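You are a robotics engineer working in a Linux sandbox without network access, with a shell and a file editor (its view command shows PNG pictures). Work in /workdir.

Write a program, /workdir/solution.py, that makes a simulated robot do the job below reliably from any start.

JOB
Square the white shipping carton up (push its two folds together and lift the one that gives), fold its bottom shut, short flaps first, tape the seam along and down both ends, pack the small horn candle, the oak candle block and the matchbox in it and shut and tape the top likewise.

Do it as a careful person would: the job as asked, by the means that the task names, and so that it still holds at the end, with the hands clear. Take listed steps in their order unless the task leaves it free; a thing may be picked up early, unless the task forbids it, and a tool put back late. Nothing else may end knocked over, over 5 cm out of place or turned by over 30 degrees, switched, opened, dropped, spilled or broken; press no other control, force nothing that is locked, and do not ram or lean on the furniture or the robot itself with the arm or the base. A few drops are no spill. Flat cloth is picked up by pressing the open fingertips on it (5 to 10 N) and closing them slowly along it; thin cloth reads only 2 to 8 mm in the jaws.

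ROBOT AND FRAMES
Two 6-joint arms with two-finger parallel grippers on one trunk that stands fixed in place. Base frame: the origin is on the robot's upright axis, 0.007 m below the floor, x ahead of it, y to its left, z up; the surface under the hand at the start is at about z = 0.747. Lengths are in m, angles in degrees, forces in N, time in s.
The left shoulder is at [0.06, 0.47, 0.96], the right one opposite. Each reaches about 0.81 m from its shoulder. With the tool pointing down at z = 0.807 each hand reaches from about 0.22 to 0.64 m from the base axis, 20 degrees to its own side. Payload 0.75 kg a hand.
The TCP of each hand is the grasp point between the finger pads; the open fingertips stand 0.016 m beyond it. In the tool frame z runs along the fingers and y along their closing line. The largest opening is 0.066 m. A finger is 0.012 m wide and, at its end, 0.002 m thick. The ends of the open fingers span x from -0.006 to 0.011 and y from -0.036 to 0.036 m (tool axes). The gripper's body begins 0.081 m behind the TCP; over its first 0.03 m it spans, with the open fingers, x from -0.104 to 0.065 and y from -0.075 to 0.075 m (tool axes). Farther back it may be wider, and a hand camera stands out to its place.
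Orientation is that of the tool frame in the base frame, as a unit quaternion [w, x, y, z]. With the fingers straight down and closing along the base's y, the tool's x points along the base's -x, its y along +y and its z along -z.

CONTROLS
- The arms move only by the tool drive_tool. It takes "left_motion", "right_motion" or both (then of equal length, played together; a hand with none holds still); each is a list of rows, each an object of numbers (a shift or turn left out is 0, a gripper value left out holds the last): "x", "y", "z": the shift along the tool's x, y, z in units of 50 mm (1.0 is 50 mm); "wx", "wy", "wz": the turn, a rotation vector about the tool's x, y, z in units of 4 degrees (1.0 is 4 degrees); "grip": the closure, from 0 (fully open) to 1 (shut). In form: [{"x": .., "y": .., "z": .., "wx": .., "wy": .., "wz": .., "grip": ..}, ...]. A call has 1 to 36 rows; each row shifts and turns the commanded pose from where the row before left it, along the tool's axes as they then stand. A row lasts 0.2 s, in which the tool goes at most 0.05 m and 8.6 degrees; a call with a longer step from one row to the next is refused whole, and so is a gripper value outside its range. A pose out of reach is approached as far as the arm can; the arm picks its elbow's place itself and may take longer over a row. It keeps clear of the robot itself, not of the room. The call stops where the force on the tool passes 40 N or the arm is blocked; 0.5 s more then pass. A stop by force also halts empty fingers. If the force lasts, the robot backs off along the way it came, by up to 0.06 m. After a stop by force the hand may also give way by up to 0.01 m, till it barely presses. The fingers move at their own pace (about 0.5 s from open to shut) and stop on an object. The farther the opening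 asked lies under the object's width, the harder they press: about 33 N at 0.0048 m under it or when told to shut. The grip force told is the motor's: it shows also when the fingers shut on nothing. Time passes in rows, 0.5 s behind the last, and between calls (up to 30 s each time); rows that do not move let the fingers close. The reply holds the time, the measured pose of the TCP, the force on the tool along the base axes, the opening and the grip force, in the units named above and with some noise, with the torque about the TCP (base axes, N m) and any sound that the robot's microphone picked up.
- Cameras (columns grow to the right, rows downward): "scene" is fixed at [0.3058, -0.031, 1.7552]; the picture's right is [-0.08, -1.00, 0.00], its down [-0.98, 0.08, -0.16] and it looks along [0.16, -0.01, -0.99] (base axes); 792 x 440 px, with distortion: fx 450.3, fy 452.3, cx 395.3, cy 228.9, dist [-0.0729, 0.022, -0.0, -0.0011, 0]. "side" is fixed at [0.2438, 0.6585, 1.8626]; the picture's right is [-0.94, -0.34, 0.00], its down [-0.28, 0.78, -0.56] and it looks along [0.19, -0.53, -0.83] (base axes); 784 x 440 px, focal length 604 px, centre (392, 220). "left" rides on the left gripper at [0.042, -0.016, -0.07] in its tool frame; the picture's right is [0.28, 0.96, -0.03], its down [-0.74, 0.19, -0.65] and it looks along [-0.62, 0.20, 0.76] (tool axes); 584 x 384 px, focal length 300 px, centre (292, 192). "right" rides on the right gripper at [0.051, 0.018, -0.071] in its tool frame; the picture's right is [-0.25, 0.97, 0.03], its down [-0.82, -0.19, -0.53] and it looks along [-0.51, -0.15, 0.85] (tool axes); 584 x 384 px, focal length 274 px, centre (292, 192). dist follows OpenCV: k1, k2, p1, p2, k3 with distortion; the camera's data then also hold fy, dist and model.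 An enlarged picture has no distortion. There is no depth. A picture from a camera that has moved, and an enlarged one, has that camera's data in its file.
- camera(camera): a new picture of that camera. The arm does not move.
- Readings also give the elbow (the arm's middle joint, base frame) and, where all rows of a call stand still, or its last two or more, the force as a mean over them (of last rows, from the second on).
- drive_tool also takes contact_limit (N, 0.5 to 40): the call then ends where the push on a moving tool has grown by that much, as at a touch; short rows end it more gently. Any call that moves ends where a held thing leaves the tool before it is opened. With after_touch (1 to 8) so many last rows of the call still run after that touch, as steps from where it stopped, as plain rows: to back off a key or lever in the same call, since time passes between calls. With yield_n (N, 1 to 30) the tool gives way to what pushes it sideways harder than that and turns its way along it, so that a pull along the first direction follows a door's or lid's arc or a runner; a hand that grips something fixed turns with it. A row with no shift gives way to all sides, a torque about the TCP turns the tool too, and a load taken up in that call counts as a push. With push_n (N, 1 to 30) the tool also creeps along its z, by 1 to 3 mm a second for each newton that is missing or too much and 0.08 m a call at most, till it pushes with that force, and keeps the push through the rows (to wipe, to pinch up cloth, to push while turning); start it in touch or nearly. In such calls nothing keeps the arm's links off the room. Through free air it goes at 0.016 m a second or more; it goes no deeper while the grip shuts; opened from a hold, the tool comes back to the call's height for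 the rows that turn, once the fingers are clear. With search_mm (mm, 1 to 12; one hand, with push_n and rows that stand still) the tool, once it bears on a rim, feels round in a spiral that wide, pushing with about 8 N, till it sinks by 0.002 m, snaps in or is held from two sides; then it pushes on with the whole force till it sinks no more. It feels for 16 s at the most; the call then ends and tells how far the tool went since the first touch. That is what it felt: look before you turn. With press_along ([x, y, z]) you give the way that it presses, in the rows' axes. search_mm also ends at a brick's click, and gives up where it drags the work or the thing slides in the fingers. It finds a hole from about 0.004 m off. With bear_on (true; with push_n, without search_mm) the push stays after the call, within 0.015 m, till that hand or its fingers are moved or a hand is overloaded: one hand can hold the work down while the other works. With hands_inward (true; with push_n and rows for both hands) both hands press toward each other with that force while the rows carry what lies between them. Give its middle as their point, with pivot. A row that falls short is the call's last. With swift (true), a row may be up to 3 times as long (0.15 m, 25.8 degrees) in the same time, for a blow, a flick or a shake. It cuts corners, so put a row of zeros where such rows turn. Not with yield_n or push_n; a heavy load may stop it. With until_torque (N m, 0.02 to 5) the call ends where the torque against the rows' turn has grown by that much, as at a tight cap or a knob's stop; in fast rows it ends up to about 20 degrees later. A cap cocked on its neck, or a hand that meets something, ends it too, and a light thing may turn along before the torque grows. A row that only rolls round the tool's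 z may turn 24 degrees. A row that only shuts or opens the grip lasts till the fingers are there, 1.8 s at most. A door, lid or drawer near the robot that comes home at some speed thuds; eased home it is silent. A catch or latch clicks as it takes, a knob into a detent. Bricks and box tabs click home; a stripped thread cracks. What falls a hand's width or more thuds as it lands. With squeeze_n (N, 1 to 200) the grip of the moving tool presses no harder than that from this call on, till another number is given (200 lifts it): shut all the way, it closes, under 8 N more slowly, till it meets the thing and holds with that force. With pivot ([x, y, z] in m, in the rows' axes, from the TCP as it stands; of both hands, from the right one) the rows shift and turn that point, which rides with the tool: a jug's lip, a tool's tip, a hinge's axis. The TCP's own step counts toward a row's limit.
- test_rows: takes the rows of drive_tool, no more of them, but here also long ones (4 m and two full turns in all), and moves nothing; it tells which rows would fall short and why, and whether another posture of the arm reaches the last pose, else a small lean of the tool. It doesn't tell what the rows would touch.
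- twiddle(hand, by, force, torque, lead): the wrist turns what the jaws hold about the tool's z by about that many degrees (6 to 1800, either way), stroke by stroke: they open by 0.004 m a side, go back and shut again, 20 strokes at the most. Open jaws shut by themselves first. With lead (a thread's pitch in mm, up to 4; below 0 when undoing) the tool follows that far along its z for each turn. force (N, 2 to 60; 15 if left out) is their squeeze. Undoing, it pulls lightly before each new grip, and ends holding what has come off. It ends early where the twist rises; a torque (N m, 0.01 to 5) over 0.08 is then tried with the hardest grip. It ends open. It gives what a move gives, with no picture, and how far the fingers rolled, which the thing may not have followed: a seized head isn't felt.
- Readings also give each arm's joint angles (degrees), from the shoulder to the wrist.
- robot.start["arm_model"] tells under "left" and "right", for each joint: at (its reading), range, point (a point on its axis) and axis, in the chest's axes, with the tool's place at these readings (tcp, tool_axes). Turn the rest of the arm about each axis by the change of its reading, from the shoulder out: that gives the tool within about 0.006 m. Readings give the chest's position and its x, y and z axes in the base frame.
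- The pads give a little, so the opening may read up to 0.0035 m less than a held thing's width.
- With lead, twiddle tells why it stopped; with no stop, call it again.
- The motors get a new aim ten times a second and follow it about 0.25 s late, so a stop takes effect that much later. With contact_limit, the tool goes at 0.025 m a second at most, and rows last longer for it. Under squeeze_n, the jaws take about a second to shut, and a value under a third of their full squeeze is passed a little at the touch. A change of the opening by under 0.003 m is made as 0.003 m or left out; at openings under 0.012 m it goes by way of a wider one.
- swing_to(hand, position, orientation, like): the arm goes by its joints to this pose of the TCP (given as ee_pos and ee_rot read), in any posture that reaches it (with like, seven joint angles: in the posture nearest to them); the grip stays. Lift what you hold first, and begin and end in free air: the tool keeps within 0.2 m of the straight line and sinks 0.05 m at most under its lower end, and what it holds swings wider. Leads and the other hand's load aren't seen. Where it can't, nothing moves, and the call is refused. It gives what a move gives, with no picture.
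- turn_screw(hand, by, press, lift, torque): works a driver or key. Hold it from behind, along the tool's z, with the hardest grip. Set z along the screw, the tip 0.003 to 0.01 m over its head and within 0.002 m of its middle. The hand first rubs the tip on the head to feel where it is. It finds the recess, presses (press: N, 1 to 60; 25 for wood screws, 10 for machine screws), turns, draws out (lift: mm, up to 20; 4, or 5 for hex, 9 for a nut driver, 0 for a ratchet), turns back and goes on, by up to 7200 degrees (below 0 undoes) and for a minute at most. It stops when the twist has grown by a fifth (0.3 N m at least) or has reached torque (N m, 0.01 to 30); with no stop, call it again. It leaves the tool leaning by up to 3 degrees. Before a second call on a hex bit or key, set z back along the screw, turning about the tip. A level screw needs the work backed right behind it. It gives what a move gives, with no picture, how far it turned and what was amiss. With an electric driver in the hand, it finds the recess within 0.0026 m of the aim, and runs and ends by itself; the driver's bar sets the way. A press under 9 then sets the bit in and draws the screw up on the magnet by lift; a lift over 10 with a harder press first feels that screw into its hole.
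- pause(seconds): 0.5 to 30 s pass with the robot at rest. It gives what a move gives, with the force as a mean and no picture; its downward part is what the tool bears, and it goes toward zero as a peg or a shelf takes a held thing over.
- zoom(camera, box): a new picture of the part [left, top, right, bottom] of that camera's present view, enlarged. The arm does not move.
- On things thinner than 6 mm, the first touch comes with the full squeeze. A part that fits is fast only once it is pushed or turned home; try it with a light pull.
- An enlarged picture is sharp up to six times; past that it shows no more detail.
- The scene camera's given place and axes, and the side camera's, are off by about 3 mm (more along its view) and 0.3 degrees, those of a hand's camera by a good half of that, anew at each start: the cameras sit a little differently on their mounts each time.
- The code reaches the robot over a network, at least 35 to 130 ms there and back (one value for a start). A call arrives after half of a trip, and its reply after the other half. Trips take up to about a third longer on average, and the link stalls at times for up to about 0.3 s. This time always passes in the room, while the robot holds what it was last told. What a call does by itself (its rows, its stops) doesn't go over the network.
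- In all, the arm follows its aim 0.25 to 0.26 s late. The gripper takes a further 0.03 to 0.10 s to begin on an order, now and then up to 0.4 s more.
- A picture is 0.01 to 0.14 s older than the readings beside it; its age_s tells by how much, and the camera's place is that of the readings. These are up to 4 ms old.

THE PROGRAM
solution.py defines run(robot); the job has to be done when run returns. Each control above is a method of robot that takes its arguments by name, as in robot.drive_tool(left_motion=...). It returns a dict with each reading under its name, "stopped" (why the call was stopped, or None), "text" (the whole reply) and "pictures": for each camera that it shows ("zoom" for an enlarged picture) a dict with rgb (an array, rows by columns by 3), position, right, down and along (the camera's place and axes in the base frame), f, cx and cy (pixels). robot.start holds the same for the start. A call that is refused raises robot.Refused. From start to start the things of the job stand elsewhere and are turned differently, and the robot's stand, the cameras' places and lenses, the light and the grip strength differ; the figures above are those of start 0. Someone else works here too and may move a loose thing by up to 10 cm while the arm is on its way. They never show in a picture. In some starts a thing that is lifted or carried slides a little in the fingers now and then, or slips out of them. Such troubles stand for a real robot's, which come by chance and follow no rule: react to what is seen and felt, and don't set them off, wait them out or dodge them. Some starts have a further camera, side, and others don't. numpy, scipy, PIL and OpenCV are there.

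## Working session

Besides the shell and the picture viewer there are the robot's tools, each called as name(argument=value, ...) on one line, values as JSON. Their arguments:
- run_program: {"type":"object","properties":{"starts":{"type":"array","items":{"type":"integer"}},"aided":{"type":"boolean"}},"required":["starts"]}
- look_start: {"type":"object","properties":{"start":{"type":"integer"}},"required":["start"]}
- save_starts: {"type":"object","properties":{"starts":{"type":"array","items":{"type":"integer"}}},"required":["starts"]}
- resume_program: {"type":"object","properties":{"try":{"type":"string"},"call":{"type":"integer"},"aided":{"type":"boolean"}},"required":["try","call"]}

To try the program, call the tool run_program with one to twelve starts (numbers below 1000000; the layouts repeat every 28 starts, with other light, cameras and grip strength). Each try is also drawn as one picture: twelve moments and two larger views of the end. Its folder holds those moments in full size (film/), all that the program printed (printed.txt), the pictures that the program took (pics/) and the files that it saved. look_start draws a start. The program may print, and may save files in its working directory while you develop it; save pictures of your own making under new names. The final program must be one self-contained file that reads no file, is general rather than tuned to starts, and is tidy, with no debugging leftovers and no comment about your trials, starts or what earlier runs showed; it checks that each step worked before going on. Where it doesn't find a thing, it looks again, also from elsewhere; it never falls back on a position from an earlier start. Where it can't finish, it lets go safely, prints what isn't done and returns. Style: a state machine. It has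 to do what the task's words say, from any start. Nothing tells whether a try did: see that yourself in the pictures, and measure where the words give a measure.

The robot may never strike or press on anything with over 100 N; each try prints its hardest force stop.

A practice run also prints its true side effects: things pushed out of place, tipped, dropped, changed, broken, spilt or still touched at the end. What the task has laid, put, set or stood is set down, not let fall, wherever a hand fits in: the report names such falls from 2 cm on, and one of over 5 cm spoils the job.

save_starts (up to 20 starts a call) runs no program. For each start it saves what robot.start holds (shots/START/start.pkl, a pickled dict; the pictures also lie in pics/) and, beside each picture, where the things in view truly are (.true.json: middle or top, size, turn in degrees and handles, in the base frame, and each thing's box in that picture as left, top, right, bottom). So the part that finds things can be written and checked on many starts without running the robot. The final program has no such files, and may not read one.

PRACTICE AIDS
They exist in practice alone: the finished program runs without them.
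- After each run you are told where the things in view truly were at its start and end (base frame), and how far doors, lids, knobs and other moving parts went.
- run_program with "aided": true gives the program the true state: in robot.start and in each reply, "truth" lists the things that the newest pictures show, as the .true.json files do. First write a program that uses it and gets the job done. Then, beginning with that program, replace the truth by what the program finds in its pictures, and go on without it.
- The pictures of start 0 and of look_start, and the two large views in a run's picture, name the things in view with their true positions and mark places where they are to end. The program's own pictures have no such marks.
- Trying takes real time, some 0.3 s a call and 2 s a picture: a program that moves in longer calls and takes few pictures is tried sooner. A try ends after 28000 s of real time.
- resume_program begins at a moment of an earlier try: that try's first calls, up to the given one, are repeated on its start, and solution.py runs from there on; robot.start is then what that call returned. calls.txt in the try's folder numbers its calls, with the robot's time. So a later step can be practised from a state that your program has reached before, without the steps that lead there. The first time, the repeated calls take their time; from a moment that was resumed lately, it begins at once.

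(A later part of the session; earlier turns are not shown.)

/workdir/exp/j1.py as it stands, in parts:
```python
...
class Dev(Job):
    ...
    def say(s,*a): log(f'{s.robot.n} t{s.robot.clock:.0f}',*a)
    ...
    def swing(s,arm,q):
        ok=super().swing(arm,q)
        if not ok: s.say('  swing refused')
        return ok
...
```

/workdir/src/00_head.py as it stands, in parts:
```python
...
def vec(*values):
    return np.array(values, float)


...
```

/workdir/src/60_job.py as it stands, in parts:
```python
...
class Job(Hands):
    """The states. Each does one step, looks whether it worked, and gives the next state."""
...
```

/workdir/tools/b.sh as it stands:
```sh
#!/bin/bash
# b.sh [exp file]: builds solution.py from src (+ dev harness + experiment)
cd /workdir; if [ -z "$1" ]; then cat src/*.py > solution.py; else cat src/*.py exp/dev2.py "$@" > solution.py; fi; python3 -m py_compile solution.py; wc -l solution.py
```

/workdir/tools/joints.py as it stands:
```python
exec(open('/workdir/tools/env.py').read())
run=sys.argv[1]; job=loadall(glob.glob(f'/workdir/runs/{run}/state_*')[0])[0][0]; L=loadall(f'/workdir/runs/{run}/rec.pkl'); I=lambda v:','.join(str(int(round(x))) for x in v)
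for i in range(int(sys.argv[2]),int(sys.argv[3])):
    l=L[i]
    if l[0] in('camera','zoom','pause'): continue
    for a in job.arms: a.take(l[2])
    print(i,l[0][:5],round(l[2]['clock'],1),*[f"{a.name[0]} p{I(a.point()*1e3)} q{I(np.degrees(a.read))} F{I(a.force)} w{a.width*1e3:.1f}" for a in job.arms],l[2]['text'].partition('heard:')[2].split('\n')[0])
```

```bash
cd /workdir && sed -n 280,376p src/60_job.py; cat src/50_watch.py
```

```text
        self.move(plumb(nearer), 0.03)
        arm.busy = False
        self.leave(0.03, arm)
        self.see_carton(goal.moved(np.eye(3), ZERO, -Y * nearer))
        return self.judge()

    def pinch(self, *arms):
        self.jaws(0, *arms, squeeze_n=200)
        if not all(0.001 < arm.width < 0.007 for arm in arms):
            raise Trouble('the flap is not in the jaws')

    def square(self):
        """Each hand pinches a short flap, and both swing the walls well past square and back."""
        goal = self.spot(self.carton.opened(90), CROSSWISE)

        def build(lean):
            start = np.r_[self.carton.centre[:2], bearing(self.carton.R[:, 0]), self.carton.corner, 0, lean]
            aloft = vec(0.31, -0.09, -90, 158, 0.05, 0)
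            end = np.r_[goal.centre[:2], bearing(goal.R[:, 0]), 90, 0, 0]

            def ways(pose, higher=0.0, steeper=0, opening=0.0):
                x, y, yaw, corner, up, tilt = pose
                carton = self.carton.stood(x, y, yaw).opened(corner)
                return [placed(carton.flap(2 - arm.sign).point(0.052, 0) + Z * (up + higher),
                               leaning(heading(yaw + corner), tilt + steeper), opening, at=PAD) for arm in self.arms]

            pairs = [ways(start, 0.07, 12, 0.028), ways(start, 0.046, 8, 0.028), ways(start, 0, 0, 0.028)]
            pairs += [ways(start + (aloft - start) * t, 0.05 * t * (1 - t)) for t in np.linspace(0, 1, 7)]
            pairs += [ways(aloft + (end - aloft) * t, 0.02 * t) for t in (0.33, 0.67, 1)] + [ways(end)]
            return dict(zip(self.arms, map(list, zip(*pairs))))

        runs = self.approach(build, (0, 4, 8, 12))
        self.descend(part(runs, 0, 3))
        self.pinch(*self.arms)
        self.move(part(runs, 3, -4))
        self.wait(4)
        self.move(part(runs, -4), 0.08)
        self.leave(0.05, *self.arms)
        self.see_carton(goal.opened(88))
        return self.judge()

    def leave(self, opening, *arms):
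        """Opens the jaws and draws them off the flaps."""
        self.jaws(opening, *arms)
        ways = {}
        for arm in arms:
            way = backed(arm.way, 0.055)
            sideways = cross(way.p - arm.shoulder, Z)
            ways[arm] = max((swung(way, way.p, sideways, lean) for lean in (0, 5, 10, 15)),
                            key=lambda option: min(arm.plan([option])[0], 3))
        self.move(ways, 0.1)

    # -- moving the standing carton

    def astray(self, station):
        return np.abs(self.spot(self.carton, station).corners() - self.carton.corners()).max()

    def bring(self, station):
        """Takes the carton to its place: by a long flap, or by two corners if it is shut."""
        if self.astray(station) > 0.016:
            goal = self.spot(self.carton, station)
            (self.shove if self.upper_folds(LONG).min() > 40 else self.tow)(goal)
            self.see_carton(goal)

    def along_with(self, way, goal, lift=0.0):
        """Way points that go along with the carton to the goal."""
        turned, step = wrap(bearing(goal.R[:, 0]) - bearing(self.carton.R[:, 0])), level(goal.centre - self.carton.centre)
        ways = [swung(way, self.carton.centre, Z, turned * t, step * t + Z * lift * (t < 1)) for t in np.linspace(0, 1, 7)]
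        return [moved._replace(force=moved.R @ way.R.T @ way.force) for moved in ways]

    def tow(self, goal):
        def build(arm, side, end, lean):
            flap = self.carton.facing(-(X + Y) * side, LONG)
            R = frame(-flap.along(np.clip(flap.angle, -25, 25)), x=flap.crease * end) @ turn(Y, -lean)
            way = placed(flap.point(0.052), R, 0.036, at=PAD)
            return {arm: [backed(way, 0.08), backed(way, 0.05), way] + self.along_with(way._replace(opening=0), goal, 0.004)}

        runs = self.approach(build, self.arms[::-1], (1, -1), (1, -1), (0, 12, -12, 24))
        self.descend(part(runs, 0, 3))
        self.pinch(*runs)
        self.move(part(runs, 3))
        self.leave(0.03, *runs)

    def shove(self, goal):
        """The open hands cage two opposite corners and slide the carton along."""
        def run(corner, lean):
            toward = -unit(self.carton.flap(corner % 4).out + self.carton.flap((corner - 1) % 4).out)
            point = level(self.carton.corners()[corner % 4]) + Z * (self.carton.lid[2] - 0.026) + toward * 0.027
            way = placed(point, leaning(toward, lean), OPEN, toward, TOE)
            off = [backed(way, 0, Z * up - toward * 0.018) for up in (0.085, 0.045, 0)]
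            return off + self.along_with(way, goal) + [self.along_with(clear, goal)[-1] for clear in off[::-1]]

        self.descend(self.approach(lambda *option: {arm: run(option[2] + arm.sign, lean) for arm, lean in zip(self.arms, option)},
                                   (20, 35, 8), (20, 35, 8), range(4)), 0.04)

    # -- flaps



# ---------------------------------------------------------------- looking

class Watch(Body):
    """Takes pictures and keeps track of where things are."""

    def __init__(self, robot):
        super().__init__(robot)
        self.stands = {name: Stand() for name in robot.start['pictures'] if name in ('scene', 'side')}
        carriers = dict(self.stands, left=self.left, right=self.right)
        self.survey = [View(picture, carriers[name], self.arms) for name, picture in robot.start['pictures'].items()]
        self.mounts = {view.carrier: view.mount for view in self.survey}
        self.ground, self.sighting = None, []
        self.things, self.lost = {}, {}   # by their kinds: where things lie, and where they left a hand

    def hand_views(self, *arms):
        self.wait(0.5)
        return [View(self.take(self.robot.camera(camera=arm.name))['pictures'][arm.name], arm, self.arms)
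                for arm in arms]

    def room_views(self, target=None, radius=0.2):
        """Pictures from the fixed cameras, enlarged round the target if there is one."""
        views = []
        for name, stand in self.stands.items():
            if target is None:
                views.append(View(self.take(self.robot.camera(camera=name))['pictures'][name], stand, self.arms))
                continue
            whole = next(view for view in self.survey if view.carrier is stand)
            size = vec(*whole.rgb.shape[1::-1])
            half = size * min(0.5, radius * whole.focal[1] / norm(target - whole.place()) / size[1])
            middle = whole.project(target)
            if np.all(np.abs(middle - size / 2) < size / 2):
                middle = np.clip(middle, half, size - half)
                reply = self.take(self.robot.zoom(camera=name, box=np.r_[middle - half, middle + half].astype(int).tolist()))
                views.append(View(reply['pictures']['zoom'], stand, self.arms))
        return views

    def viewpoints(self, arm, target, distance, lean, spare=0.0):
        """The free postures from which the arm's camera sees the target past its fingers, the best first."""
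        position, axes = self.mounts[arm]
        gaze = unit(axes[:, 2] - 0.22 * axes[:, 1])
        options = itertools.product((0, 0.08, 0.16, 0.24), (0, -17, 17, 32), range(-165, 180, 15))
        for farther, steeper, aside in sorted(options, key=lambda o: o[0] / 0.08 + abs(o[1]) / 25 + abs(o[2]) / 150):
            R = leaning(heading(bearing(target - arm.shoulder) + aside), lean + steeper)
            easy, path = arm.plan([Way(target - R @ (position + gaze * (distance + farther)), R)])
            if easy > 0 and path[0][4] > 0 and self.slack(arm, path[0]).min() > spare:
                yield path[0]

    def tour(self, arm, target, count, distance=0.28):
        """So many pictures of the target, from poses as different as they can be."""
        postures = np.array(list(itertools.islice(self.viewpoints(arm, target, distance, 0, 0.025), count ** 2 * 2)))
        if not len(postures):
            return []
        weights = vec(2, 2, 2, 1.5, 1.5, 0.7)
        chosen = [int(np.argmin(np.linalg.norm(postures - np.median(postures, axis=0), axis=1)))]
        while len(chosen) < min(count, len(postures)):
            chosen.append(int(cdist(postures * weights, postures[chosen] * weights).min(axis=1).argmax()))
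        views = []
        while chosen:
            nearest = min(chosen, key=lambda i: np.abs(postures[i] - arm.q).max())
            chosen.remove(nearest)
            self.travel(arm, postures[nearest], OPEN)
            views += self.hand_views(arm)
        return views

    def look_at(self, target, distance, lean):
        """Pictures of the target from the fixed cameras and from each free hand."""
        arms = []
        for arm in sorted(self.arms, key=lambda arm: norm(arm.way.p - target)):
            posture = None if arm.busy else next(self.viewpoints(arm, target, distance, lean), None)
            if posture is not None:
                self.travel(arm, posture, OPEN)
                arms.append(arm)
        return self.hand_views(*arms) + self.room_views(target)

    def look_round(self):
        """Finds the flat carton, and by it the table's height and the errors of arms and cameras."""
        middle = find_flat(self.survey, self.table)[0].centre
        self.survey += self.tour(self.left, vec(0.48, 0.6, self.table), 2, 0.36)
        self.survey += self.tour(self.right, middle, 6)
        self.survey += self.tour(self.right, middle - Y * 0.28, 2, 0.33)
        self.survey += self.room_views()
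        self.survey += self.tour(self.left, middle + Y * 0.3 + X * 0.03, 3)
        self.survey += self.tour(self.left, middle + Y * 0.08, 5)
        flats = find_flat(self.survey, self.table)
        found = calibrate(self.survey, max(flats, key=lambda flat: calibrate(self.survey, flat).support))
        if found.support < 0.4:
            raise Trouble('the flat carton is not to be seen')
        self.carton, self.table = found.shape, found.shape.centre[2] - FLAT_HEIGHT
        self.ground = Ground(self.survey, self.table, self.carton)
        for arm in self.arms:
            arm.way = Way(*arm.true_pose(arm.q))

    def clutter(self, but=None):
        """Balls that fill the loose things on the table."""
        return np.vstack([vec(9, 9, 9, 0), self.ground.heaps]
                         + [thing.balls for kind, thing in self.things.items() if kind is not but])

    def past_carton(self, views):
        """The views, told that the carton hides what lies behind it."""
        for view in views:
            view.screens = self.carton.boxes
        return views

    def seek(self, views, kind, region):
        """Searches a region of the plan, beside the carton and the other things."""
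        points = PLAN[region] + Z * (self.table + 0.006)
        region[region] = ((box_distance(points, self.carton.boxes) > 0.006)
                          & (cdist(points[:, :2], self.clutter(kind)[:, :2]).min(axis=1) > 0.03))
        return search(views, kind, self.table, region)

    def find(self, kind, near=None):
        """Finds a thing anywhere on the table, or near where it was, from more and more sides."""
        if near is None:
            views, region = list(self.survey), self.ground.room > (-0.04 if kind is Gun else 0.005)
        else:
            views = self.past_carton(self.look_at(near, 0.3, 0))
            region = np.linalg.norm(PLAN - level(near), axis=2) < 0.17
        for count in (2, 3, 0):
            found = self.seek(views, kind, region)
            if found.support > kind.sure * (1 if count else 0.75):
                self.things[kind] = found.shape
                return
            target = found.shape.centre if near is None else near
            views += self.past_carton(self.tour(self.left if target[1] > 0 else self.right, target, count, 0.25))
        raise Trouble('the %s is not to be seen' % kind.name)

    def see_thing(self, kind, arm):
        """Tells from close by whether a thing still lies about where it was."""
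        thing = self.things[kind]
        views = self.hand_views(arm) + self.past_carton(self.room_views(thing.box.centre, 0.16))
        found = best_fit(fit_thing(views, thing.nudged([*thing.R @ step, 0, 0]), 0.004)
                         for step in (ZERO, X * 0.012, -X * 0.012, Y * 0.008, -Y * 0.008))
        seen = found.support > 0.5 and found.count >= 8
        if seen:
            self.things[kind] = found.shape
        return seen

    def see_gun(self, arm):
        """Finds how the gun sits in the jaws."""
        gun = arm.grip.carried(*arm.pose())
        views = self.look_at(gun.at(Gun.roller * 0.7), 0.25, 50)

        def slid(x):
            return Gun(gun.centre + gun.R @ x[:3], gun.R @ exp_rot(np.radians(x[3:])))

        found = best_fit(fit(views, lambda x: slid(x + (ahead, 0, 0, 0, droop, 0)), [0.004, 0.001, 0.004, 1, 4, 0.7], 0.006)
                         for ahead, droop in ((0, 1), (0, 7), (0.009, 1), (-0.009, 1)))
        if found.support > 0.38:
            arm.grip = found.shape.gripped(*arm.pose())

    def see_carton(self, *guesses):
        """Looks at the carton, if need be again from farther off, and takes the guess that turns out right."""
        guesses = [guess.resting(self.table) for guess in guesses or [self.carton]]
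        self.carton = guesses[0]
        for distance, lean, enough in ((0.36, 15, 0.45), (0.45, 0, 0.33)):
            self.sighting = self.look_at(self.carton.centre + Z * 0.015, distance, lean)
            found = self.recognise(self.sighting, guesses)
            if found.support > 0.33:
                self.carton = found.shape
            if found.support > enough:
                return
        raise Trouble('the carton is not to be seen')

    def see_tape(self, depth):
        """Tells whether tape runs along the seam of the carton, just seen shut, and so far down both its ends."""
        u, lid = self.carton.lengthwise(X), self.carton.lid
        views = list(self.sighting)
        for arm, end in ((self.right, u), (self.left, -u)):
            wall = self.carton.facing(end, SHORT)
            tab = level(wall.hinge + wall.out * BOARD / 2) + Z * (lid[2] - (depth + 0.011) / 2)
            line = tab, -Z * (depth - 0.011) / 2, cross(Z, wall.out)

            def faces_tab(q):
                p, R = arm.true_pose(q)
                return unit(p + R @ self.mounts[arm][0] - tab) @ wall.out > 0.42

            for q in itertools.islice(filter(faces_tab, self.viewpoints(arm, tab, 0.22, 0)), 0, 9, 3):
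                if tape_votes(views, *line).all():
                    break
                self.travel(arm, q, OPEN)
                views += self.hand_views(arm)
            votes = tape_votes(views, *line)
            if votes.min() < 0 or np.mean(votes > 0) < 0.6:
                return False
        return tape_votes(views, lid, u * 0.099, cross(Z, u)).min() >= 0

    def recognise(self, views, guesses):
        """The fit of one of these guesses, or else of the carton in another place, shape or attitude."""
        first, found = guesses[0], []
        elsewhere = (itertools.islice(carton_places(views, shape.resting(self.table), self.table), 5)
                     for shape in guesses + first.tumbled())
        around = (first.moved(turn(Z, turned), first.centre, heading(toward) * 0.045 * ring)
                  for ring in (1, 2) for toward in range(0, 360, 60 // ring) for turned in (0, 28, -28))
        for shapes in itertools.chain([guesses], elsewhere, [around]):
            best = best_carton(views, shapes)
            found.append(refold(views, upend(views, best, self.table)) if best.support > 0.25 else best)
            if found[-1].support > (0.47 if shapes is guesses else 0.55):
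                break
        return best_fit(found)

    def glance(self, *arms):
        """Makes sure from where the hands are that the carton still stands where it was."""
        views = self.hand_views(*arms) + self.room_views(self.carton.centre)
        found = fit_carton(views, self.carton, 0.008, 0.3)
        if found.support > 0.35 and np.abs(found.shape.corners() - self.carton.corners()).max() < 0.007:
            self.carton = fit_carton(views + self.sighting, found.shape, 0.002, 0.3).shape
        else:
            self.see_carton()
```

```bash
cd /workdir && grep -E "TROUBLE|POOR|unseen|NOT TAPED|leant|STOPPED|REFUSED|tight|felt|thud" runs/071*/log.txt | cut -c1-330; cat runs/072_start228/log.txt | head -30; cat exp/j1.py
```

```text
runs/071_start221/log.txt:487 t815   unseen Block
runs/071_start223/log.txt:STOPPED 769 1311.4 stopped in row 23 (right hand): the held thing left the tool; the commanded pose is now the measured one
runs/071_start223/log.txt:  ! 769 heard: thud
runs/071_start223/log.txt:771 t1313 TROUBLE stopped in row 23 (right hand): the held thing left the tool; the commanded pose is now the measured one ['put_back', 'put', 'reach', 'travel', 'sweep', 'follow', 'play', 'play']
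runs/071_start228/log.txt:  REFUSED swing_to it found no way there; nothing moved [-1.0, -8.0, 0.0, 130.0, 50.0, 7.0, 4.0]
runs/071_start228/log.txt:  REFUSED swing_to it found no way there; nothing moved [-0.0, -8.0, 0.0, 128.0, 47.0, 9.0, 10.0]
runs/071_start228/log.txt:  REFUSED swing_to it found no way there; nothing moved [0.0, -8.0, 0.0, 127.0, 44.0, 10.0, 16.0]
runs/071_start228/log.txt:  REFUSED swing_to it found no way there; nothing moved [1.0, -9.0, 0.0, 125.0, 41.0, 12.0, 22.0]
runs/071_start228/log.txt:  REFUSED swing_to it found no way there; nothing moved [2.0, -9.0, 0.0, 123.0, 38.0, 14.0, 28.0]
runs/071_start228/log.txt:331 t588 TROUBLE a pose was out of reach ['reach', 'travel', 'sweep', 'follow', 'play', 'play']
runs/071_start246/log.txt:  REFUSED swing_to it found no way there; nothing moved [13.0, -12.0, 0.0, 130.0, 11.0, 6.0, 96.0]
runs/071_start246/log.txt:  REFUSED swing_to it found no way there; nothing moved [14.0, -12.0, 0.0, 129.0, 15.0, 7.0, 97.0]
runs/071_start246/log.txt:  REFUSED swing_to it found no way there; nothing moved [14.0, -13.0, 0.0, 128.0, 18.0, 8.0, 98.0]
runs/071_start246/log.txt:  REFUSED swing_to it found no way there; nothing moved [15.0, -13.0, 0.0, 128.0, 22.0, 8.0, 98.0]
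runs/071_start246/log.txt:  REFUSED swing_to it found no way there; nothing moved [15.0, -14.0, 0.0, 127.0, 25.0, 9.0, 99.0]
runs/071_start246/log.txt:599 t984 TROUBLE a pose was out of reach ['reach', 'travel', 'sweep', 'follow', 'play', 'play']
runs/071_start246/log.txt:709 t1134  NOT TAPED
runs/071_start248/log.txt:529 t897   unseen Matchbox
runs/071_start248/log.txt:711 t1206  NOT TAPED
runs/071_start248/log.txt:805 t1344  NOT TAPED
3 t586 [ -6.  -5. 143.  77.  -7. -46.]
  REFUSED swing_to it found no way there; nothing moved [-1.0, -8.0, 0.0, 130.0, 50.0, 7.0, 4.0]
3 t586   swing refused
3 t586 [-1, -8, 130, 50, 7, 4] False [ -6.  -5. 143.  77.  -7. -46.]
  REFUSED swing_to it found no way there; nothing moved [2.0, -9.0, 0.0, 123.0, 38.0, 14.0, 28.0]
3 t586   swing refused
3 t586 [2, -9, 123, 38, 14, 28] False [ -6.  -5. 143.  77.  -7. -46.]
  REFUSED swing_to it found no way there; nothing moved [2.0, -9.0, 0.0, 123.0, 38.0, 25.0, 28.0]
3 t586   swing refused
3 t586 [2, -9, 123, 38, 25, 28] False [ -6.  -5. 143.  77.  -7. -46.]
4 t588 None True [ -6.  -5. 143.  74.   7. -44.]
5 t590 [-1, -8, 130, 50, 7, 4] True [ -1.  -8. 130.  48.   7.   6.]
  REFUSED swing_to it found no way there; nothing moved [-6.0, -5.0, 0.0, 143.0, 77.0, -7.0, -46.0]
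5 t590   swing refused
5 t590 back False [ -1.  -8. 130.  48.   7.   6.]

AID=set(open('/workdir/exp/aid.txt').read().split())
def mm(v): return (np.asarray(v)*1e3).round().astype(int)
def cdiff(C,T): return f"d{mm(C.centre-T.centre)} r{np.degrees(log_rot(C.R@T.R.T)).round().astype(int)} c{C.corner-T.corner:.0f} f{(C.folds-T.folds)[T.upper].round().astype(int)}"
class Dev(Job):
    off=ZERO; state=''
    def say(s,*a): log(f'{s.robot.n} t{s.robot.clock:.0f}',*a)
    def true(s,guess):
        T=truecarton(s.robot,guess); return T and T.moved(np.eye(3),ZERO,s.off)
    def look_round(s):
        super().look_round(); T=s.true(s.carton)
        if T is None and 'c' in s.robot.truth: m=s.robot.moved; s.robot.moved=-1; T=s.true(s.carton); s.robot.moved=m
        if T: s.off=s.carton.centre-T.centre
        s.say('flat',cs(s.carton),'off',mm(s.off),'table',round(s.table,4),list(s.stands))
    def recognise(s,views,guesses):
        f=super().recognise(views,guesses); T=s.true(f.shape); dump((s.state,'see',views,guesses,T,f.shape,s.table),'sights.pkl')
        if f.support<.47 or T and (norm(T.centre-f.shape.centre)>.01 or np.abs(T.folds-f.shape.folds)[T.upper].max()>15): s.say('  POOR',s.state,round(f.support,2),T and cdiff(f.shape,T))
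        s.say(' see',cs(T or f.shape),f'{f.support:.2f}/{f.count}',cdiff(f.shape,T) if T else '')
        return f._replace(shape=T) if T and 'carton' in AID else f
    all=None
    def hand_views(s,*a):
        s.hv=super().hand_views(*a)
        if s.all is not None: s.all+=s.hv
        return list(s.hv)
    def room_views(s,*a): s.rv=super().room_views(*a); return list(s.rv)
    def glance(s,*arms):
        g=s.carton
        if 'carton' in AID: s.hand_views(*arms); s.room_views(g.centre)
        else: super().glance(*arms)
        T=s.true(s.carton); dump((s.state,'glance',s.hv+s.rv,[g],T,s.carton,s.table),'sights.pkl')
        if T and 'carton' in AID: s.carton=T
        if np.abs(g.corners()-s.carton.corners()).max()>.004: s.say(' glance moved',cdiff(s.carton,g),cdiff(s.carton,T) if T else '')
    def thing_note(s,tag,kind):
        t=s.robot.truth.get(TN[kind]); a=s.things[kind]
        if t and norm(a.centre-truething(kind,t).centre-s.off)<.006 and tag!='refind': return
        s.say(' ',tag,kind.__name__,mm(a.centre),round(bearing(a.R[:,0])),tdiff(a,truething(kind,t),s.off) if t else '')
    def see_thing(s,kind,arm):
        g=s.things[kind]; ok=super().see_thing(kind,arm); dump((kind,s.hv+s.rv,g,s.things[kind],s.robot.truth.get(TN[kind]),s.off),'things.pkl')
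        if s.robot.truth: s.thing_note('close',kind)
        if not ok: s.say('  unseen',kind.__name__)
        return ok
    def see_tape(s,d):
        s.all=[]; ok=super().see_tape(d); dump((s.sighting+s.all,s.carton),'tapes.pkl'); s.all=None; s.say(' TAPED' if ok else ' NOT TAPED'); return ok
    def find(s,kind,near=None):
        super().find(kind,near)
        if s.robot.truth or near is not None: s.thing_note('find' if near is None else 'refind',kind)
    def choose(s,build,options,but=None):
        r=super().choose(build,options,but)
        import sys
        if sys._getframe(1).f_code.co_name=='approach' and r[0]<0: s.say('  tight',round(r[0]),[getattr(o,'name',o) for o in r[1]])
        return r
    def play(s,*a,**k):
        super().play(*a,**k)
        if 'probe' in AID and s.state=='tape' and s.left.busy and s.robot.truth:
            s.robot.camera(camera='scene'); t=s.robot.truth.get(TN[Gun]); T=s.true(s.carton); P=getattr(s,'probed',None) or s.carton; s.probed=T or P
            if T and norm(level(T.centre-P.centre))>.002 or s.right.width>.0226: s.say('  probe w',s.right.width,t and s.gunerr(t),T and cdiff(T,s.carton))
        else: s.probed=None
        if 'film_'+s.state in AID:
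            s.room_views(vec(.4,-.04,.85),.25); T=s.true(s.carton); s.say('  film',T and cs(T),T and T.R[:,2].round(2),[(mm(a.point()).tolist(),a.width) for a in s.arms])
    def feel(s,runs):
        f=super().feel(runs); o=[round(1e3*float((f[a][0].p-runs[a][0].p)@unit(runs[a][0].force)),1) for a in runs]
        if max(map(abs,o))>3.5: s.say('  felt',o)
        return f
    def see_gun(s,*a):
        g=s.right.grip; super().see_gun(*a); p,R=s.right.pose()
        t=s.robot.truth.get(TN[Gun]); dump((s.hv+s.rv,g,s.right.grip,(p,R),t,s.off,s.carton),'guns.pkl'); n=s.right.grip
        s.say(' gun seen',mm((n.centre-g.centre)@g.R),'roller',mm((n.at(Gun.roller)-g.at(Gun.roller))@g.R),t and s.gunerr(t))
    def gunerr(s,t):
        G=s.right.grip.carried(*s.right.pose())
        return [((vec(*p)+s.off-G.centre)@G.R*1e3-l).round().astype(int).tolist() for p,l in((t['centre'],(42,17,29)),(t['handles'][0],(-53,0,29)))]
    def swing(s,arm,q):
        ok=super().swing(arm,q)
        if not ok: s.say('  swing refused')
        return ok
def run(robot):
    rec=Rec(robot); name='take_stock'
    if robot.start.get('clock',0)>0:
        job,name=next((j,n) for f in sorted(glob.glob('/workdir/runs/*_start'+os.getcwd().split('start')[-1]+'/state_*.pkl'),key=lambda f:(abs(float(f.split('_')[-1][:-4])-robot.start['clock']))) for j,n in loadall(f)); job.robot=rec
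        job.wait(.5)
        for a in job.arms: job.anchor(a)
        for k,v in dict(homes={},option=None,failures=Counter(),lost={},cleared=False).items(): job.__dict__.setdefault(k,v)
        for x in AID:
            if x.startswith('x_'):
                try: exec(open(f'/workdir/exp/{x[2:]}.py').read(),dict(globals(),job=job,rec=rec))
                except Exception: log(traceback.format_exc()[-700:])
                return
    else: job=Dev(rec)
    state=getattr(job,name); fails=0
    while state:
        job.attempts[job.attempt(state)]+=1
        if job.attempts[job.attempt(state)]>ATTEMPTS.get(state.__name__,4): state=job.give_up
        name=job.state=state.__name__
        if 'stop_'+name in AID: break
        job.say(name)
        if name!='take_stock':
            keep=job.survey; job.survey=[v for v in keep[:4]]; dump((job,name),f'state_{rec.n}_{name}_{rec.clock}.pkl'); job.survey=keep
        try: state=state()
        except Trouble as e:
            job.say('TROUBLE',str(e)[:150],[f.name for f in traceback.extract_tb(e.__traceback__)][2:]); fails+=1
            if fails>7 or 'once' in AID: break
            state=job.recover
        except Exception: log(traceback.format_exc()[-700:]); break
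    job.say('END')
```

```bash
cd /workdir && cat > exp/sw.py <<'E'
a=job.right; q0=a.read.copy(); job.say(np.degrees(q0).round())
g=np.radians([-1,-8,130,50,7,4])
for n in (2,3,4,6,9):
    for A,B in ((q0,g),(g,q0)):
        r=[]
        for t in np.linspace(0,1,n+1)[1:]:
            ok=Job.swing(job,a,A+(B-A)*t); r.append((ok,np.degrees(a.read-(A+(B-A)*t))[3:].round().astype(int).tolist()))
        job.say(n,r)
        if not r[-1][0]:
            job.say('fix',Job.swing(job,a,a.read*vec(1,1,1,1,-1,1)),Job.swing(job,a,B))
E
bash tools/b.sh exp/j1.py; sed -n 1,3p runs/072_start228/calls.txt; grep -n "swing_to" runs/071_start228/calls.txt | sed -n 1,40p | awk -F: '{print $2}' | cut -c1-60 | tr '\n' ';'
```

```text
2574 solution.py
1 0.9 s swing_to
2 1.8 s swing_to
3 6.6 s drive_tool
1 0.9 s swing_to;2 1.8 s swing_to;74 123.9 s swing_to;80 140.3 s swing_to;141 235.7 s swing_to;155 262.8 s swing_to;313 568.3 s swing_to;330 587.1 s swing_to;331 588.2 s swing_to;332 589.3 s swing_to;333 590.2 s swing_to;335 591.9 s swing_to;336 593.0 s swing_to;338 595.4 s swing_to;345 607.1 s swing_to;353 619.0 s swing_to;369 635.7 s swing_to;404 689.6 s swing_to;432 741.5 s swing_to;460 775.5 s swing_to;490 834.8 s swing_to;523 884.5 s swing_to;536 904.1 s swing_to;569 954.4 s swing_to;590 978.3 s swing_to;675 1149.5 s swing_to;690 1171.0 s swing_to;718 1231.9 s swing_to;736 1250.0 s swing_to;770 1300.8 s swing_to;800 1351.6 s swing_to;
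```

```bash
cd /workdir && sed -n 325,331p runs/071_start228/calls.txt; tail -8 runs/072_start228/calls.txt
```

```text
325 578.1 s drive_tool
326 579.5 s drive_tool
327 581.8 s drive_tool
328 583.4 s drive_tool
329 586.3 s drive_tool
330 587.1 s swing_to
331 588.2 s swing_to
326 579.5 s drive_tool
327 581.8 s drive_tool
328 583.4 s drive_tool
329 584.7 s pause
330 585.5 s swing_to
331 586.4 s swing_to
332 588.0 s swing_to
333 589.5 s swing_to
```

resume_program(try="071_start228", call=328, aided=true)

```text
start 228: the program ran to its end; ended at 635 s after 51 calls; force stops 0; side effects: order gun is still touched; picture: runs/073_start228/film.png
truly, at the start (base frame, m): white shipping carton middle [0.362, -0.171, 0.747], turned -96.0 degrees; small horn candle middle [0.371, 0.019, 0.759], turned 79.0 degrees; white shipping carton inside top [0.318, -0.166, 0.823], turned -96.0 degrees; oak candle block middle [0.515, 0.002, 0.763], turned 52.0 degrees; matchbox middle [0.603, -0.111, 0.755], turned -165.0 degrees; white shipping carton back wall middle [0.347, -0.32, 0.756], turned to 178.0 degrees (shut 90.0, open 0.0); white shipping carton back bottom flap middle [0.258, -0.311, 0.756], turned to 0.0 degrees (shut 90.0, open 0.0); white shipping carton back top flap middle [0.435, -0.329, 0.756], turned to 0.0 degrees (shut 90.0, open 0.0); folded blue t-shirt middle [0.428, 0.202, 0.776], turned -92.0 degrees; white shipping carton front bottom flap middle [0.274, -0.162, 0.747], turned to 0.0 degrees (shut 90.0, open 0.0); white shipping carton front top flap middle [0.451, -0.18, 0.747], turned to 0.0 degrees (shut 90.0, open 0.0); white shipping carton left wall middle [0.366, -0.136, 0.753], turned to 2.0 degrees (shut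 90.0, open 0.0); folded blue t-shirt middle [0.438, 0.205, 0.755], turned -94.0 degrees; white shipping carton left bottom flap middle [0.281, -0.127, 0.753], turned to 0.0 degrees (shut 90.0, open 0.0); white shipping carton left top flap middle [0.45, -0.145, 0.753], turned to 0.0 degrees (shut 90.0, open 0.0); red tape gun middle [0.424, -0.555, 0.774], turned -23.0 degrees
truly, at the end (base frame, m): white shipping carton middle [0.356, -0.139, 0.871], turned -40.0 degrees; small horn candle middle [0.462, 0.577, 0.759], turned 87.0 degrees; white shipping carton inside top [0.406, -0.081, 0.916], turned -40.0 degrees; oak candle block middle [0.499, 0.686, 0.763], turned 2.0 degrees; matchbox middle [0.604, 0.476, 0.755], turned -179.0 degrees; red tape gun middle [0.478, -0.525, 0.905], turned -28.0 degrees; white shipping carton left bottom flap middle [0.351, -0.037, 0.918], turned to 90.4 degrees (shut 90.0, open 0.0); white shipping carton front bottom flap middle [0.376, -0.116, 0.945], turned to 53.2 degrees (shut 90.0, open 0.0); white shipping carton back bottom flap middle [0.441, -0.05, 0.945], turned to 53.2 degrees (shut 90.0, open 0.0); white shipping carton left wall middle [0.323, -0.01, 0.871], turned to 87.4 degrees (shut 90.0, open 0.0); white shipping carton back wall middle [0.461, -0.027, 0.871], turned to 92.6 degrees (shut 90.0, open 0.0); white shipping carton right bottom flap middle [0.465, -0.13, 0.918], turned to 90.3 degrees (shut 90.0, open 0.0); white shipping carton left top flap middle [0.323, -0.01, 0.786], turned to -0.5 degrees (shut 90.0, open 0.0); white shipping carton right wall middle [0.493, -0.156, 0.871], turned to 87.4 degrees (shut 90.0, open 0.0); white shipping carton front top flap middle [0.356, -0.139, 0.783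], turned to 0.9 degrees (shut 90.0, open 0.0); white shipping carton back top flap middle [0.46, -0.027, 0.783], turned to 1.0 degrees (shut 90.0, open 0.0)
truly, parts that move: white shipping carton back wall turns from 90 (shut) to 0 (open) degrees: 178 at the start, 92.6 to 178 on the way, 92.6 at the end; white shipping carton back bottom flap turns from 90 (shut) to 0 (open) degrees: 0 at the start, 0 to 53.2 on the way, 53.2 at the end; white shipping carton back top flap turns from 90 (shut) to 0 (open) degrees: 0 at the start, 0 to 1 on the way, 1 at the end; white shipping carton front bottom flap turns from 90 (shut) to 0 (open) degrees: 0 at the start, 0 to 53.2 on the way, 53.2 at the end; white shipping carton front top flap turns from 90 (shut) to 0 (open) degrees: 0 at the start, 0 to 0.9 on the way, 0.9 at the end; white shipping carton left wall turns from 90 (shut) to 0 (open) degrees: 2 at the start, 2 to 87.4 on the way, 87.4 at the end; white shipping carton left bottom flap turns from 90 (shut) to 0 (open) degrees: 0 at the start, 0 to 90.4 on the way, 90.4 at the end; white shipping carton left top flap turns from 90 (shut) to 0 (open) degrees: 0 at the start, -0.5 to 0 on the way, -0.5 at the end
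```

```bash
cd /workdir; cat runs/073_start228/log.txt | cut -c1-400
```

```text
3 t586 [ -6.  -5. 143.  77.  -7. -46.]
5 t589 2 [(True, [14, 0, -14]), (True, [-1, 0, 1])]
7 t591 2 [(True, [-14, 0, 14]), (True, [-2, 0, 1])]
10 t595 3 [(True, [4, 0, -5]), (True, [13, 0, -14]), (True, [-2, 0, 2])]
13 t598 3 [(True, [-11, 0, 12]), (True, [-13, 0, 12]), (True, [-1, 0, 1])]
17 t602 4 [(True, [4, 0, -4]), (True, [11, 0, -11]), (True, [10, 0, -10]), (True, [2, 0, -2])]
21 t606 4 [(True, [-6, 0, 6]), (True, [-13, 0, 13]), (True, [-3, 0, 2]), (True, [-2, 0, 2])]
27 t612 6 [(True, [2, 0, -2]), (True, [5, 0, -5]), (True, [10, 0, -10]), (True, [11, 0, -12]), (True, [5, 0, -5]), (True, [0, 0, 0])]
33 t618 6 [(True, [-3, 0, 3]), (True, [-5, 0, 4]), (True, [-11, 0, 11]), (True, [-11, 0, 11]), (True, [1, 0, -1]), (True, [0, 0, 0])]
42 t626 9 [(True, [2, 0, -2]), (True, [0, 0, 0]), (True, [2, 0, -3]), (True, [7, 0, -7]), (True, [11, 0, -12]), (True, [12, 0, -12]), (True, [7, 0, -7]), (True, [1, 0, -1]), (True, [2, 0, -2])]
51 t635 9 [(True, [1, 1, -1]), (True, [-3, 0, 3]), (True, [-5, 0, 5]), (True, [-10, 0, 10]), (True, [-13, 0, 13]), (True, [-10, 0, 10]), (True, [-2, 0, 2]), (True, [-1, 0, 0]), (True, [0, 0, 0])]
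```

```bash
cd /workdir && grep -c "REFUSED swing" runs/0[3-7]*/log.txt | grep -v ":0" | tr '\n' ' '; grep -h "REFUSED swing" runs/0[3-6]*/log.txt | cut -c1-140 | sort | uniq -c | sort -rn | head -20; tail -30 runs/071_start223/log.txt | cut -c1-220
```

```text
runs/066_start219/log.txt:5 runs/071_start228/log.txt:5 runs/071_start246/log.txt:5 runs/072_start228/log.txt:4       1   REFUSED swing_to it found no way there; nothing moved [50.0, -4.0, 0.0, 115.0, 123.0, -12.0, 44.0]
      1   REFUSED swing_to it found no way there; nothing moved [50.0, -3.0, 0.0, 113.0, 129.0, -14.0, 38.0]
      1   REFUSED swing_to it found no way there; nothing moved [50.0, -2.0, 0.0, 111.0, 135.0, -16.0, 31.0]
      1   REFUSED swing_to it found no way there; nothing moved [49.0, -5.0, 0.0, 117.0, 117.0, -10.0, 50.0]
      1   REFUSED swing_to it found no way there; nothing moved [48.0, -6.0, 0.0, 118.0, 111.0, -8.0, 57.0]
593 t986  see [382 -55 801] y-89 th87 [ 90  90  90  90 -20 -22 -20 -22] 0.84/149 d[0 0 0] r[0 0 0] c0 f[0 0 0 0]
601 t1009 pack
608 t1022   close Matchbox [504 665 750] 153 [-3.2  7.6  1.2] y-0.1 k0.983
617 t1032  see [381 -55 801] y-89 th87 [ 90  90  90  90 -20 -22 -20 -22] 0.85/149 d[ 0 -1  0] r[0 0 0] c0 f[0 0 0 0]
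623 t1057 pack
630 t1061  see [381 -55 801] y-89 th87 [ 90  90  90  90 -20 -22 -20 -22] 0.76/158 d[0 0 0] r[0 0 0] c0 f[0 1 0 0]
630 t1061 fold_short
649 t1108  see [381 -55 801] y-89 th87 [ 90  90  90  90 -20  91 -20  90] 0.73/204 d[ 0 -1  0] r[0 0 0] c0 f[0 0 0 0]
649 t1108 fold_long
673 t1147  see [401 -85 801] y-40 th87 [ 90  90  90  90 -20  91 -18  90] 0.71/227 d[0 0 0] r[0 0 0] c-0 f[0 1 2 0]
693 t1194  see [401 -85 801] y-40 th87 [90 90 90 90 53 91 53 90] 0.66/209 d[1 0 0] r[0 0 0] c-0 f[ 1  0  1 -1]
693 t1194 tape
715 t1228  gun seen [-3  1 -2] roller [ -2   3 -10] [[-1, -1, -2], [1, -1, -2]]
  ! 728 heard: rip, rip
  ! 736 heard: rip, rip, rip
  ! 753 heard: rip, rip, rip, rip
  ! 761 heard: rip, snap, rip, snap, rip
762 t1290   probe w 0.0232 [[4, -6, 0], [4, 6, 0]] d[0 0 0] r[0 0 0] c0 f[0 1 0 0]
  ! 763 heard: snap
764 t1294   probe w 0.0232 [[4, -6, -1], [4, 6, -1]] d[0 0 0] r[0 0 0] c0 f[0 1 0 0]
766 t1296   probe w 0.0232 [[4, -5, -1], [4, 6, -1]] d[0 0 0] r[0 0 0] c0 f[0 1 0 0]
STOPPED 769 1311.4 stopped in row 23 (right hand): the held thing left the tool; the commanded pose is now the measured one
  ! 769 heard: thud
771 t1313 TROUBLE stopped in row 23 (right hand): the held thing left the tool; the commanded pose is now the measured one ['put_back', 'put', 'reach', 'travel', 'sweep', 'follow', 'play', 'play']
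771 t1313 recover
783 t1327  see [401 -85 801] y-40 th87 [90 90 90 90 90 91 90 90] 0.60/143 d[0 0 0] r[1 0 0] c-0 f[ 0 -1  0  0]
786 t1332  TAPED
791 t1339   refind Gun [ 321 -648  748] -2 [0.6 0.5 0.6] y-0.1 k0.999
791 t1339 finish
793 t1347 END
```

```bash
cd /workdir && cat src/25_things.py; ls runs/071_start223; ls runs/071_start223/film; python3 tools/joints.py 071_start223 765 771 2>&1 | tail -12
```

```text
# ---------------------------------------------------------------- the loose things

PLAIN, DARK, RED, PALE, BROWN = ZERO, vec(-1, 0.3, 0), vec(0, 1, -0.2), vec(0.7, -0.7, 0), vec(-0.5, 1, -0.4)


def ring(centre, radius, count):
    """Strokes anticlockwise round a level circle."""
    angles = np.linspace(0, 360, 5 * count, endpoint=False).reshape(count, 5, 1)
    return centre + radius * (X * cos(angles) + Y * sin(angles))


def rectangle(half_x, half_y, height, counts):
    return strokes_round([(half_x * x, half_y * y, height) for x, y in ((-1, -1), (1, -1), (1, 1), (-1, 1))], counts * 2)


def flanks(spine, eye, count):
    """Strokes along both sides of a round body as the eye sees it; the spine's rows are (x, y, z, radius)."""
    curve = CubicSpline(np.linspace(0, 1, len(spine)), spine)
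    steps = np.linspace(0.02, 0.98, 5 * count)
    points, radii = curve(steps)[:, :3], curve(steps)[:, 3:]
    side = np.cross(curve(steps, 1)[:, :3], eye - points)
    side *= radii / np.linalg.norm(side, axis=1)[:, None]
    return np.vstack([points + side, (points - side)[::-1]]).reshape(-1, 5, 3)


class Thing:
    """A loose thing. Its measures are in mm, from the spot on the table under its grasp."""

    name = ''
    symmetry = 360    # the turn after which it looks the same
    shell = None      # balls (x, y, z, radius) that fill it
    breadth = 0       # between the jaws
    fingertips = 0, 0 # how far ahead of its spot and how high they take it
    turns = (0,)      # the ways round in which a hand can take it
    play = (10,)      # by how many degrees the open jaws may stand askew
    shy = 0           # by how many mm for each such degree they then stay back
    standoff = 0.09, ZERO   # how far back along the fingers, and how much higher, the hand sets out
    squeeze, weight, balance = 12, 0.5, ZERO
    size_spread = 0.06
    look_alikes = (0, 0), (0, -7), (0, 7)   # shifts along x and turns that a fit may mistake
    sure = 0.58       # the support with which it counts as seen

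    def __init__(self, centre, R, size=1.0):
        self.centre, self.R, self.size = centre, R, size

    def parts(self, eye):
        """Pairs of strokes and of how their inside differs in colour; the most telling first."""
        raise NotImplementedError

    def at(self, local):
        return self.centre + local @ self.R.T * (self.size / 1000)

    @cached_property
    def ink(self):
        return np.vstack([np.tile(ink, (len(strokes), 1)) for strokes, ink in self.parts(Z * 1000)])

    @cached_property
    def balls(self):
        return np.c_[self.at(self.shell[:, :3]), self.shell[:, 3] * self.size / 1000]

    @property
    def box(self):
        low, high = (self.shell[:, :3] - self.shell[:, 3:]).min(axis=0), (self.shell[:, :3] + self.shell[:, 3:]).max(axis=0)
        return Box(self.at((low + high) / 2), self.R, (high - low - 4) * self.size / 2000)

    @property
    def width(self):
        return self.breadth * self.size / 1000

    def outline(self, eye):
        return self.at(np.vstack([strokes for strokes, _ in self.parts((eye - self.centre) @ self.R * 1000)]))

    def visible(self, strokes, eye):
        return np.ones(len(strokes), bool)

    def grasp(self, turned, lean, roll=0):
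        """The way point at which the open jaws stand round it."""
        askew = min((wrap(turned - square, 180) for square in self.turns), key=abs)
        toward, along = (heading(bearing(self.R[:, 0]) + turned - off) for off in (0, askew))
        opening = min(OPEN, self.width + 0.026)
        ahead, height = (vec(*self.fingertips) - [self.shy * max(0, abs(askew) - 8), 0]) / 1000
        return placed(self.centre + along * ahead + Z * (height + abs(sin(roll)) * (opening / 2 - 0.01)),
                      turn(toward, roll) @ leaning(toward, lean), opening)

    def carried(self, p, R):
        """From a frame with this origin and these axes into the base frame."""
        return type(self)(p + R @ self.centre, R @ self.R, self.size)

    def gripped(self, p, R):
        return self.carried(-p @ R, R.T)

    def nudged(self, x):
        """Shifted by x[:3], turned by x[3] and grown by x[4]."""
        return type(self)(self.centre + x[:3], turn(Z, x[3]) @ self.R, self.size + x[4])


class Horn(Thing):
    name, breadth, fingertips, turns = 'horn candle', 35, (0, 7), (-8,)
    play = (20,)
    look_alikes = (0, 0), (0.014, 8), (-0.014, -8), (0.028, 16)
    shell = np.array([(42, -0.5, 22, 20), (20, -0.5, 20.5, 18.7), (0, 0.5, 18.5, 17.2), (-23.5, 5.5, 16.2, 14.8),
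                      (-44, 16, 13.2, 12), (-59.3, 28.8, 10.2, 9.2), (-71.5, 44, 6.8, 6), (-80, 61, 3.5, 2.5)])

    def parts(self, eye):
        x, y, z, radius = self.shell[0]
        mouth = ring(ZERO, radius, 8) @ np.array([Y, Z, X]) + (x, y, z)
        return [(flanks(self.shell, eye, 9), DARK), (mouth[:4], PLAIN)]


class Block(Thing):
    name, symmetry, breadth, fingertips, turns = 'candle block', 90, 54, (10, 12), (0, 90, 180, 270)
    play = ()
    look_alikes = (0, 0), (0, 22), (0, 45), (0, -22)
    shell = np.array([(x, y, 22, 15) for x in (-14, 14) for y in (-14, 14)])

    def parts(self, eye):
        return [(ring(Z * 36, 18.3, 12), DARK), (rectangle(27, 27, 36, [4, 4]), PLAIN)]


class Matchbox(Thing):
    name, symmetry, breadth, fingertips, turns = 'matchbox', 180, 48, (-8, 7), (0, 180)
    play, shy = (10, 23), 0.85
    look_alikes = (0, 0), (0, -7), (0, 7), (0.012, 0), (-0.012, 0)
    shell = np.array([(x, y, 11, 13) for x in (-27, -9, 9, 27) for y in (-13, 13)])

    def parts(self, eye):
        return [(rectangle(32, 19, 22, [5, 3]), PALE), (rectangle(37.5, 24, 22, [4, 3]), PLAIN)]


class Gun(Thing):
    """The tape gun lies on its side plate; x runs from its handle toward its roller."""

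    name, breadth, fingertips, size_spread = 'tape gun', 24, (10, 11), 0.001
    squeeze, weight, balance = 200, 4.5, vec(62, 5, 29)
    lean = 38   # so taken, the handle's tail bears on the hand and the gun cannot droop
    standoff = 0.04, Z * 0.04   # a wall may stand behind the handle
    roll, roller = vec(77, 27, 0), vec(183.5, -34, 0)
    shell = np.array([(x, 0, 29, 16) for x in range(-97, 12, 20)]
                     + [(77 + 29 * cos(a), 27 + 29 * sin(a), 29, 27) for a in range(0, 360, 45)]
                     + [(x, y, z, 13) for x, y in ((183, -34), (165, -45), (160, -15)) for z in (15, 43)]
                     + [(134, -13, 29, 25), (97, -28, 29, 20)])

    def parts(self, eye):
        view = unit((eye - Z * 29) * (Y + Z))
        handle = flanks([(x, 0, 29, 6 + 6 * abs(view[2]) + 11 * abs(view[1])) for x in (-106, 8)], eye, 7)
        drums = [flanks([(*centre + Z * z, radius) for z in (8, 50)], eye, 2) for centre, radius in ((self.roll, 54), (self.roller, 12))]
        return [(ring(self.roll + Z * 53, 37.5, 14), RED), (handle, RED), (np.vstack(drums), PLAIN),
                (ring(self.roll + Z * 53, 54, 14), PLAIN), (ring(self.roller + Z * 53, 12, 6), DARK)]

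    def visible(self, strokes, eye):
        """Seen edge-on or from the side plate, the hub and the far halves of the rims are hidden."""
        facing = np.sum(np.cross(strokes[:, -1] - strokes[:, 0], self.R[:, 2]) * (eye - strokes[:, 2]), axis=1) > 0
        facing[:14], facing[14:-20] = False, True
        return facing | (unit(eye - self.at(self.roll + Z * 53)) @ self.R[:, 2] > 0.1)


GOODS = Horn, Block, Matchbox
calls.txt
film
film.png
guns.pkl
log.txt
pics
printed.txt
rec.pkl
sights.pkl
solution.py
state_100_clear_173.0.pkl
state_122_clear_200.9.pkl
state_142_align_234.3.pkl
state_142_clear_234.3.pkl
state_160_align_266.2.pkl
state_178_align_294.4.pkl
state_178_open_up_294.4.pkl
state_202_stand_up_352.9.pkl
state_228_square_389.0.pkl
state_252_fold_short_428.5.pkl
state_292_fold_long_508.6.pkl
state_331_tape_583.9.pkl
state_414_turn_over_719.7.pkl
state_471_flare_807.9.pkl
state_495_flare_841.6.pkl
state_543_flare_912.3.pkl
state_543_pack_912.3.pkl
state_573_pack_965.5.pkl
state_58_clear_84.4.pkl
state_601_pack_1008.8.pkl
state_623_pack_1056.8.pkl
state_630_fold_short_1060.9.pkl
state_649_fold_long_1108.3.pkl
state_693_tape_1193.5.pkl
state_771_recover_1313.1.pkl
state_78_clear_142.6.pkl
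state_791_finish_1339.3.pkl
tapes.pkl
things.pkl
00_0s.png
01_139s.png
02_381s.png
03_649s.png
04_675s.png
05_893s.png
06_1241s.png
07_1250s.png
08_1265s.png
09_1274s.png
10_1287s.png
11_1347s.png
765 drive 1296.4 l p442,3,928 q34,48,53,55,78,-95 F-2,0,-6 w30.0 r p248,66,1107 q89,23,69,119,-73,30 F-1,17,-2 w23.2 
767 drive 1304.6 l p442,3,928 q34,48,53,55,78,-95 F-1,0,-6 w30.0 r p513,-373,1097 q14,-16,126,67,-6,-40 F10,5,-3 w23.2 
768 swing 1305.7 l p442,3,928 q34,48,53,55,78,-95 F0,1,-6 w30.0 r p500,-430,1085 q0,-19,126,63,10,-46 F11,2,-1 w23.2 
769 drive 1311.4 l p442,4,928 q34,48,53,55,78,-95 F-5,3,-1 w30.0 r p353,-629,848 q-54,9,133,59,51,-129 F1,-2,0 w0.0  thud
770 swing 1312.2 l p442,3,929 q34,48,53,55,78,-95 F8,-6,-4 w30.0 r p353,-629,848 q-54,9,133,59,51,-129 F0,-2,-1 w0.0 
```

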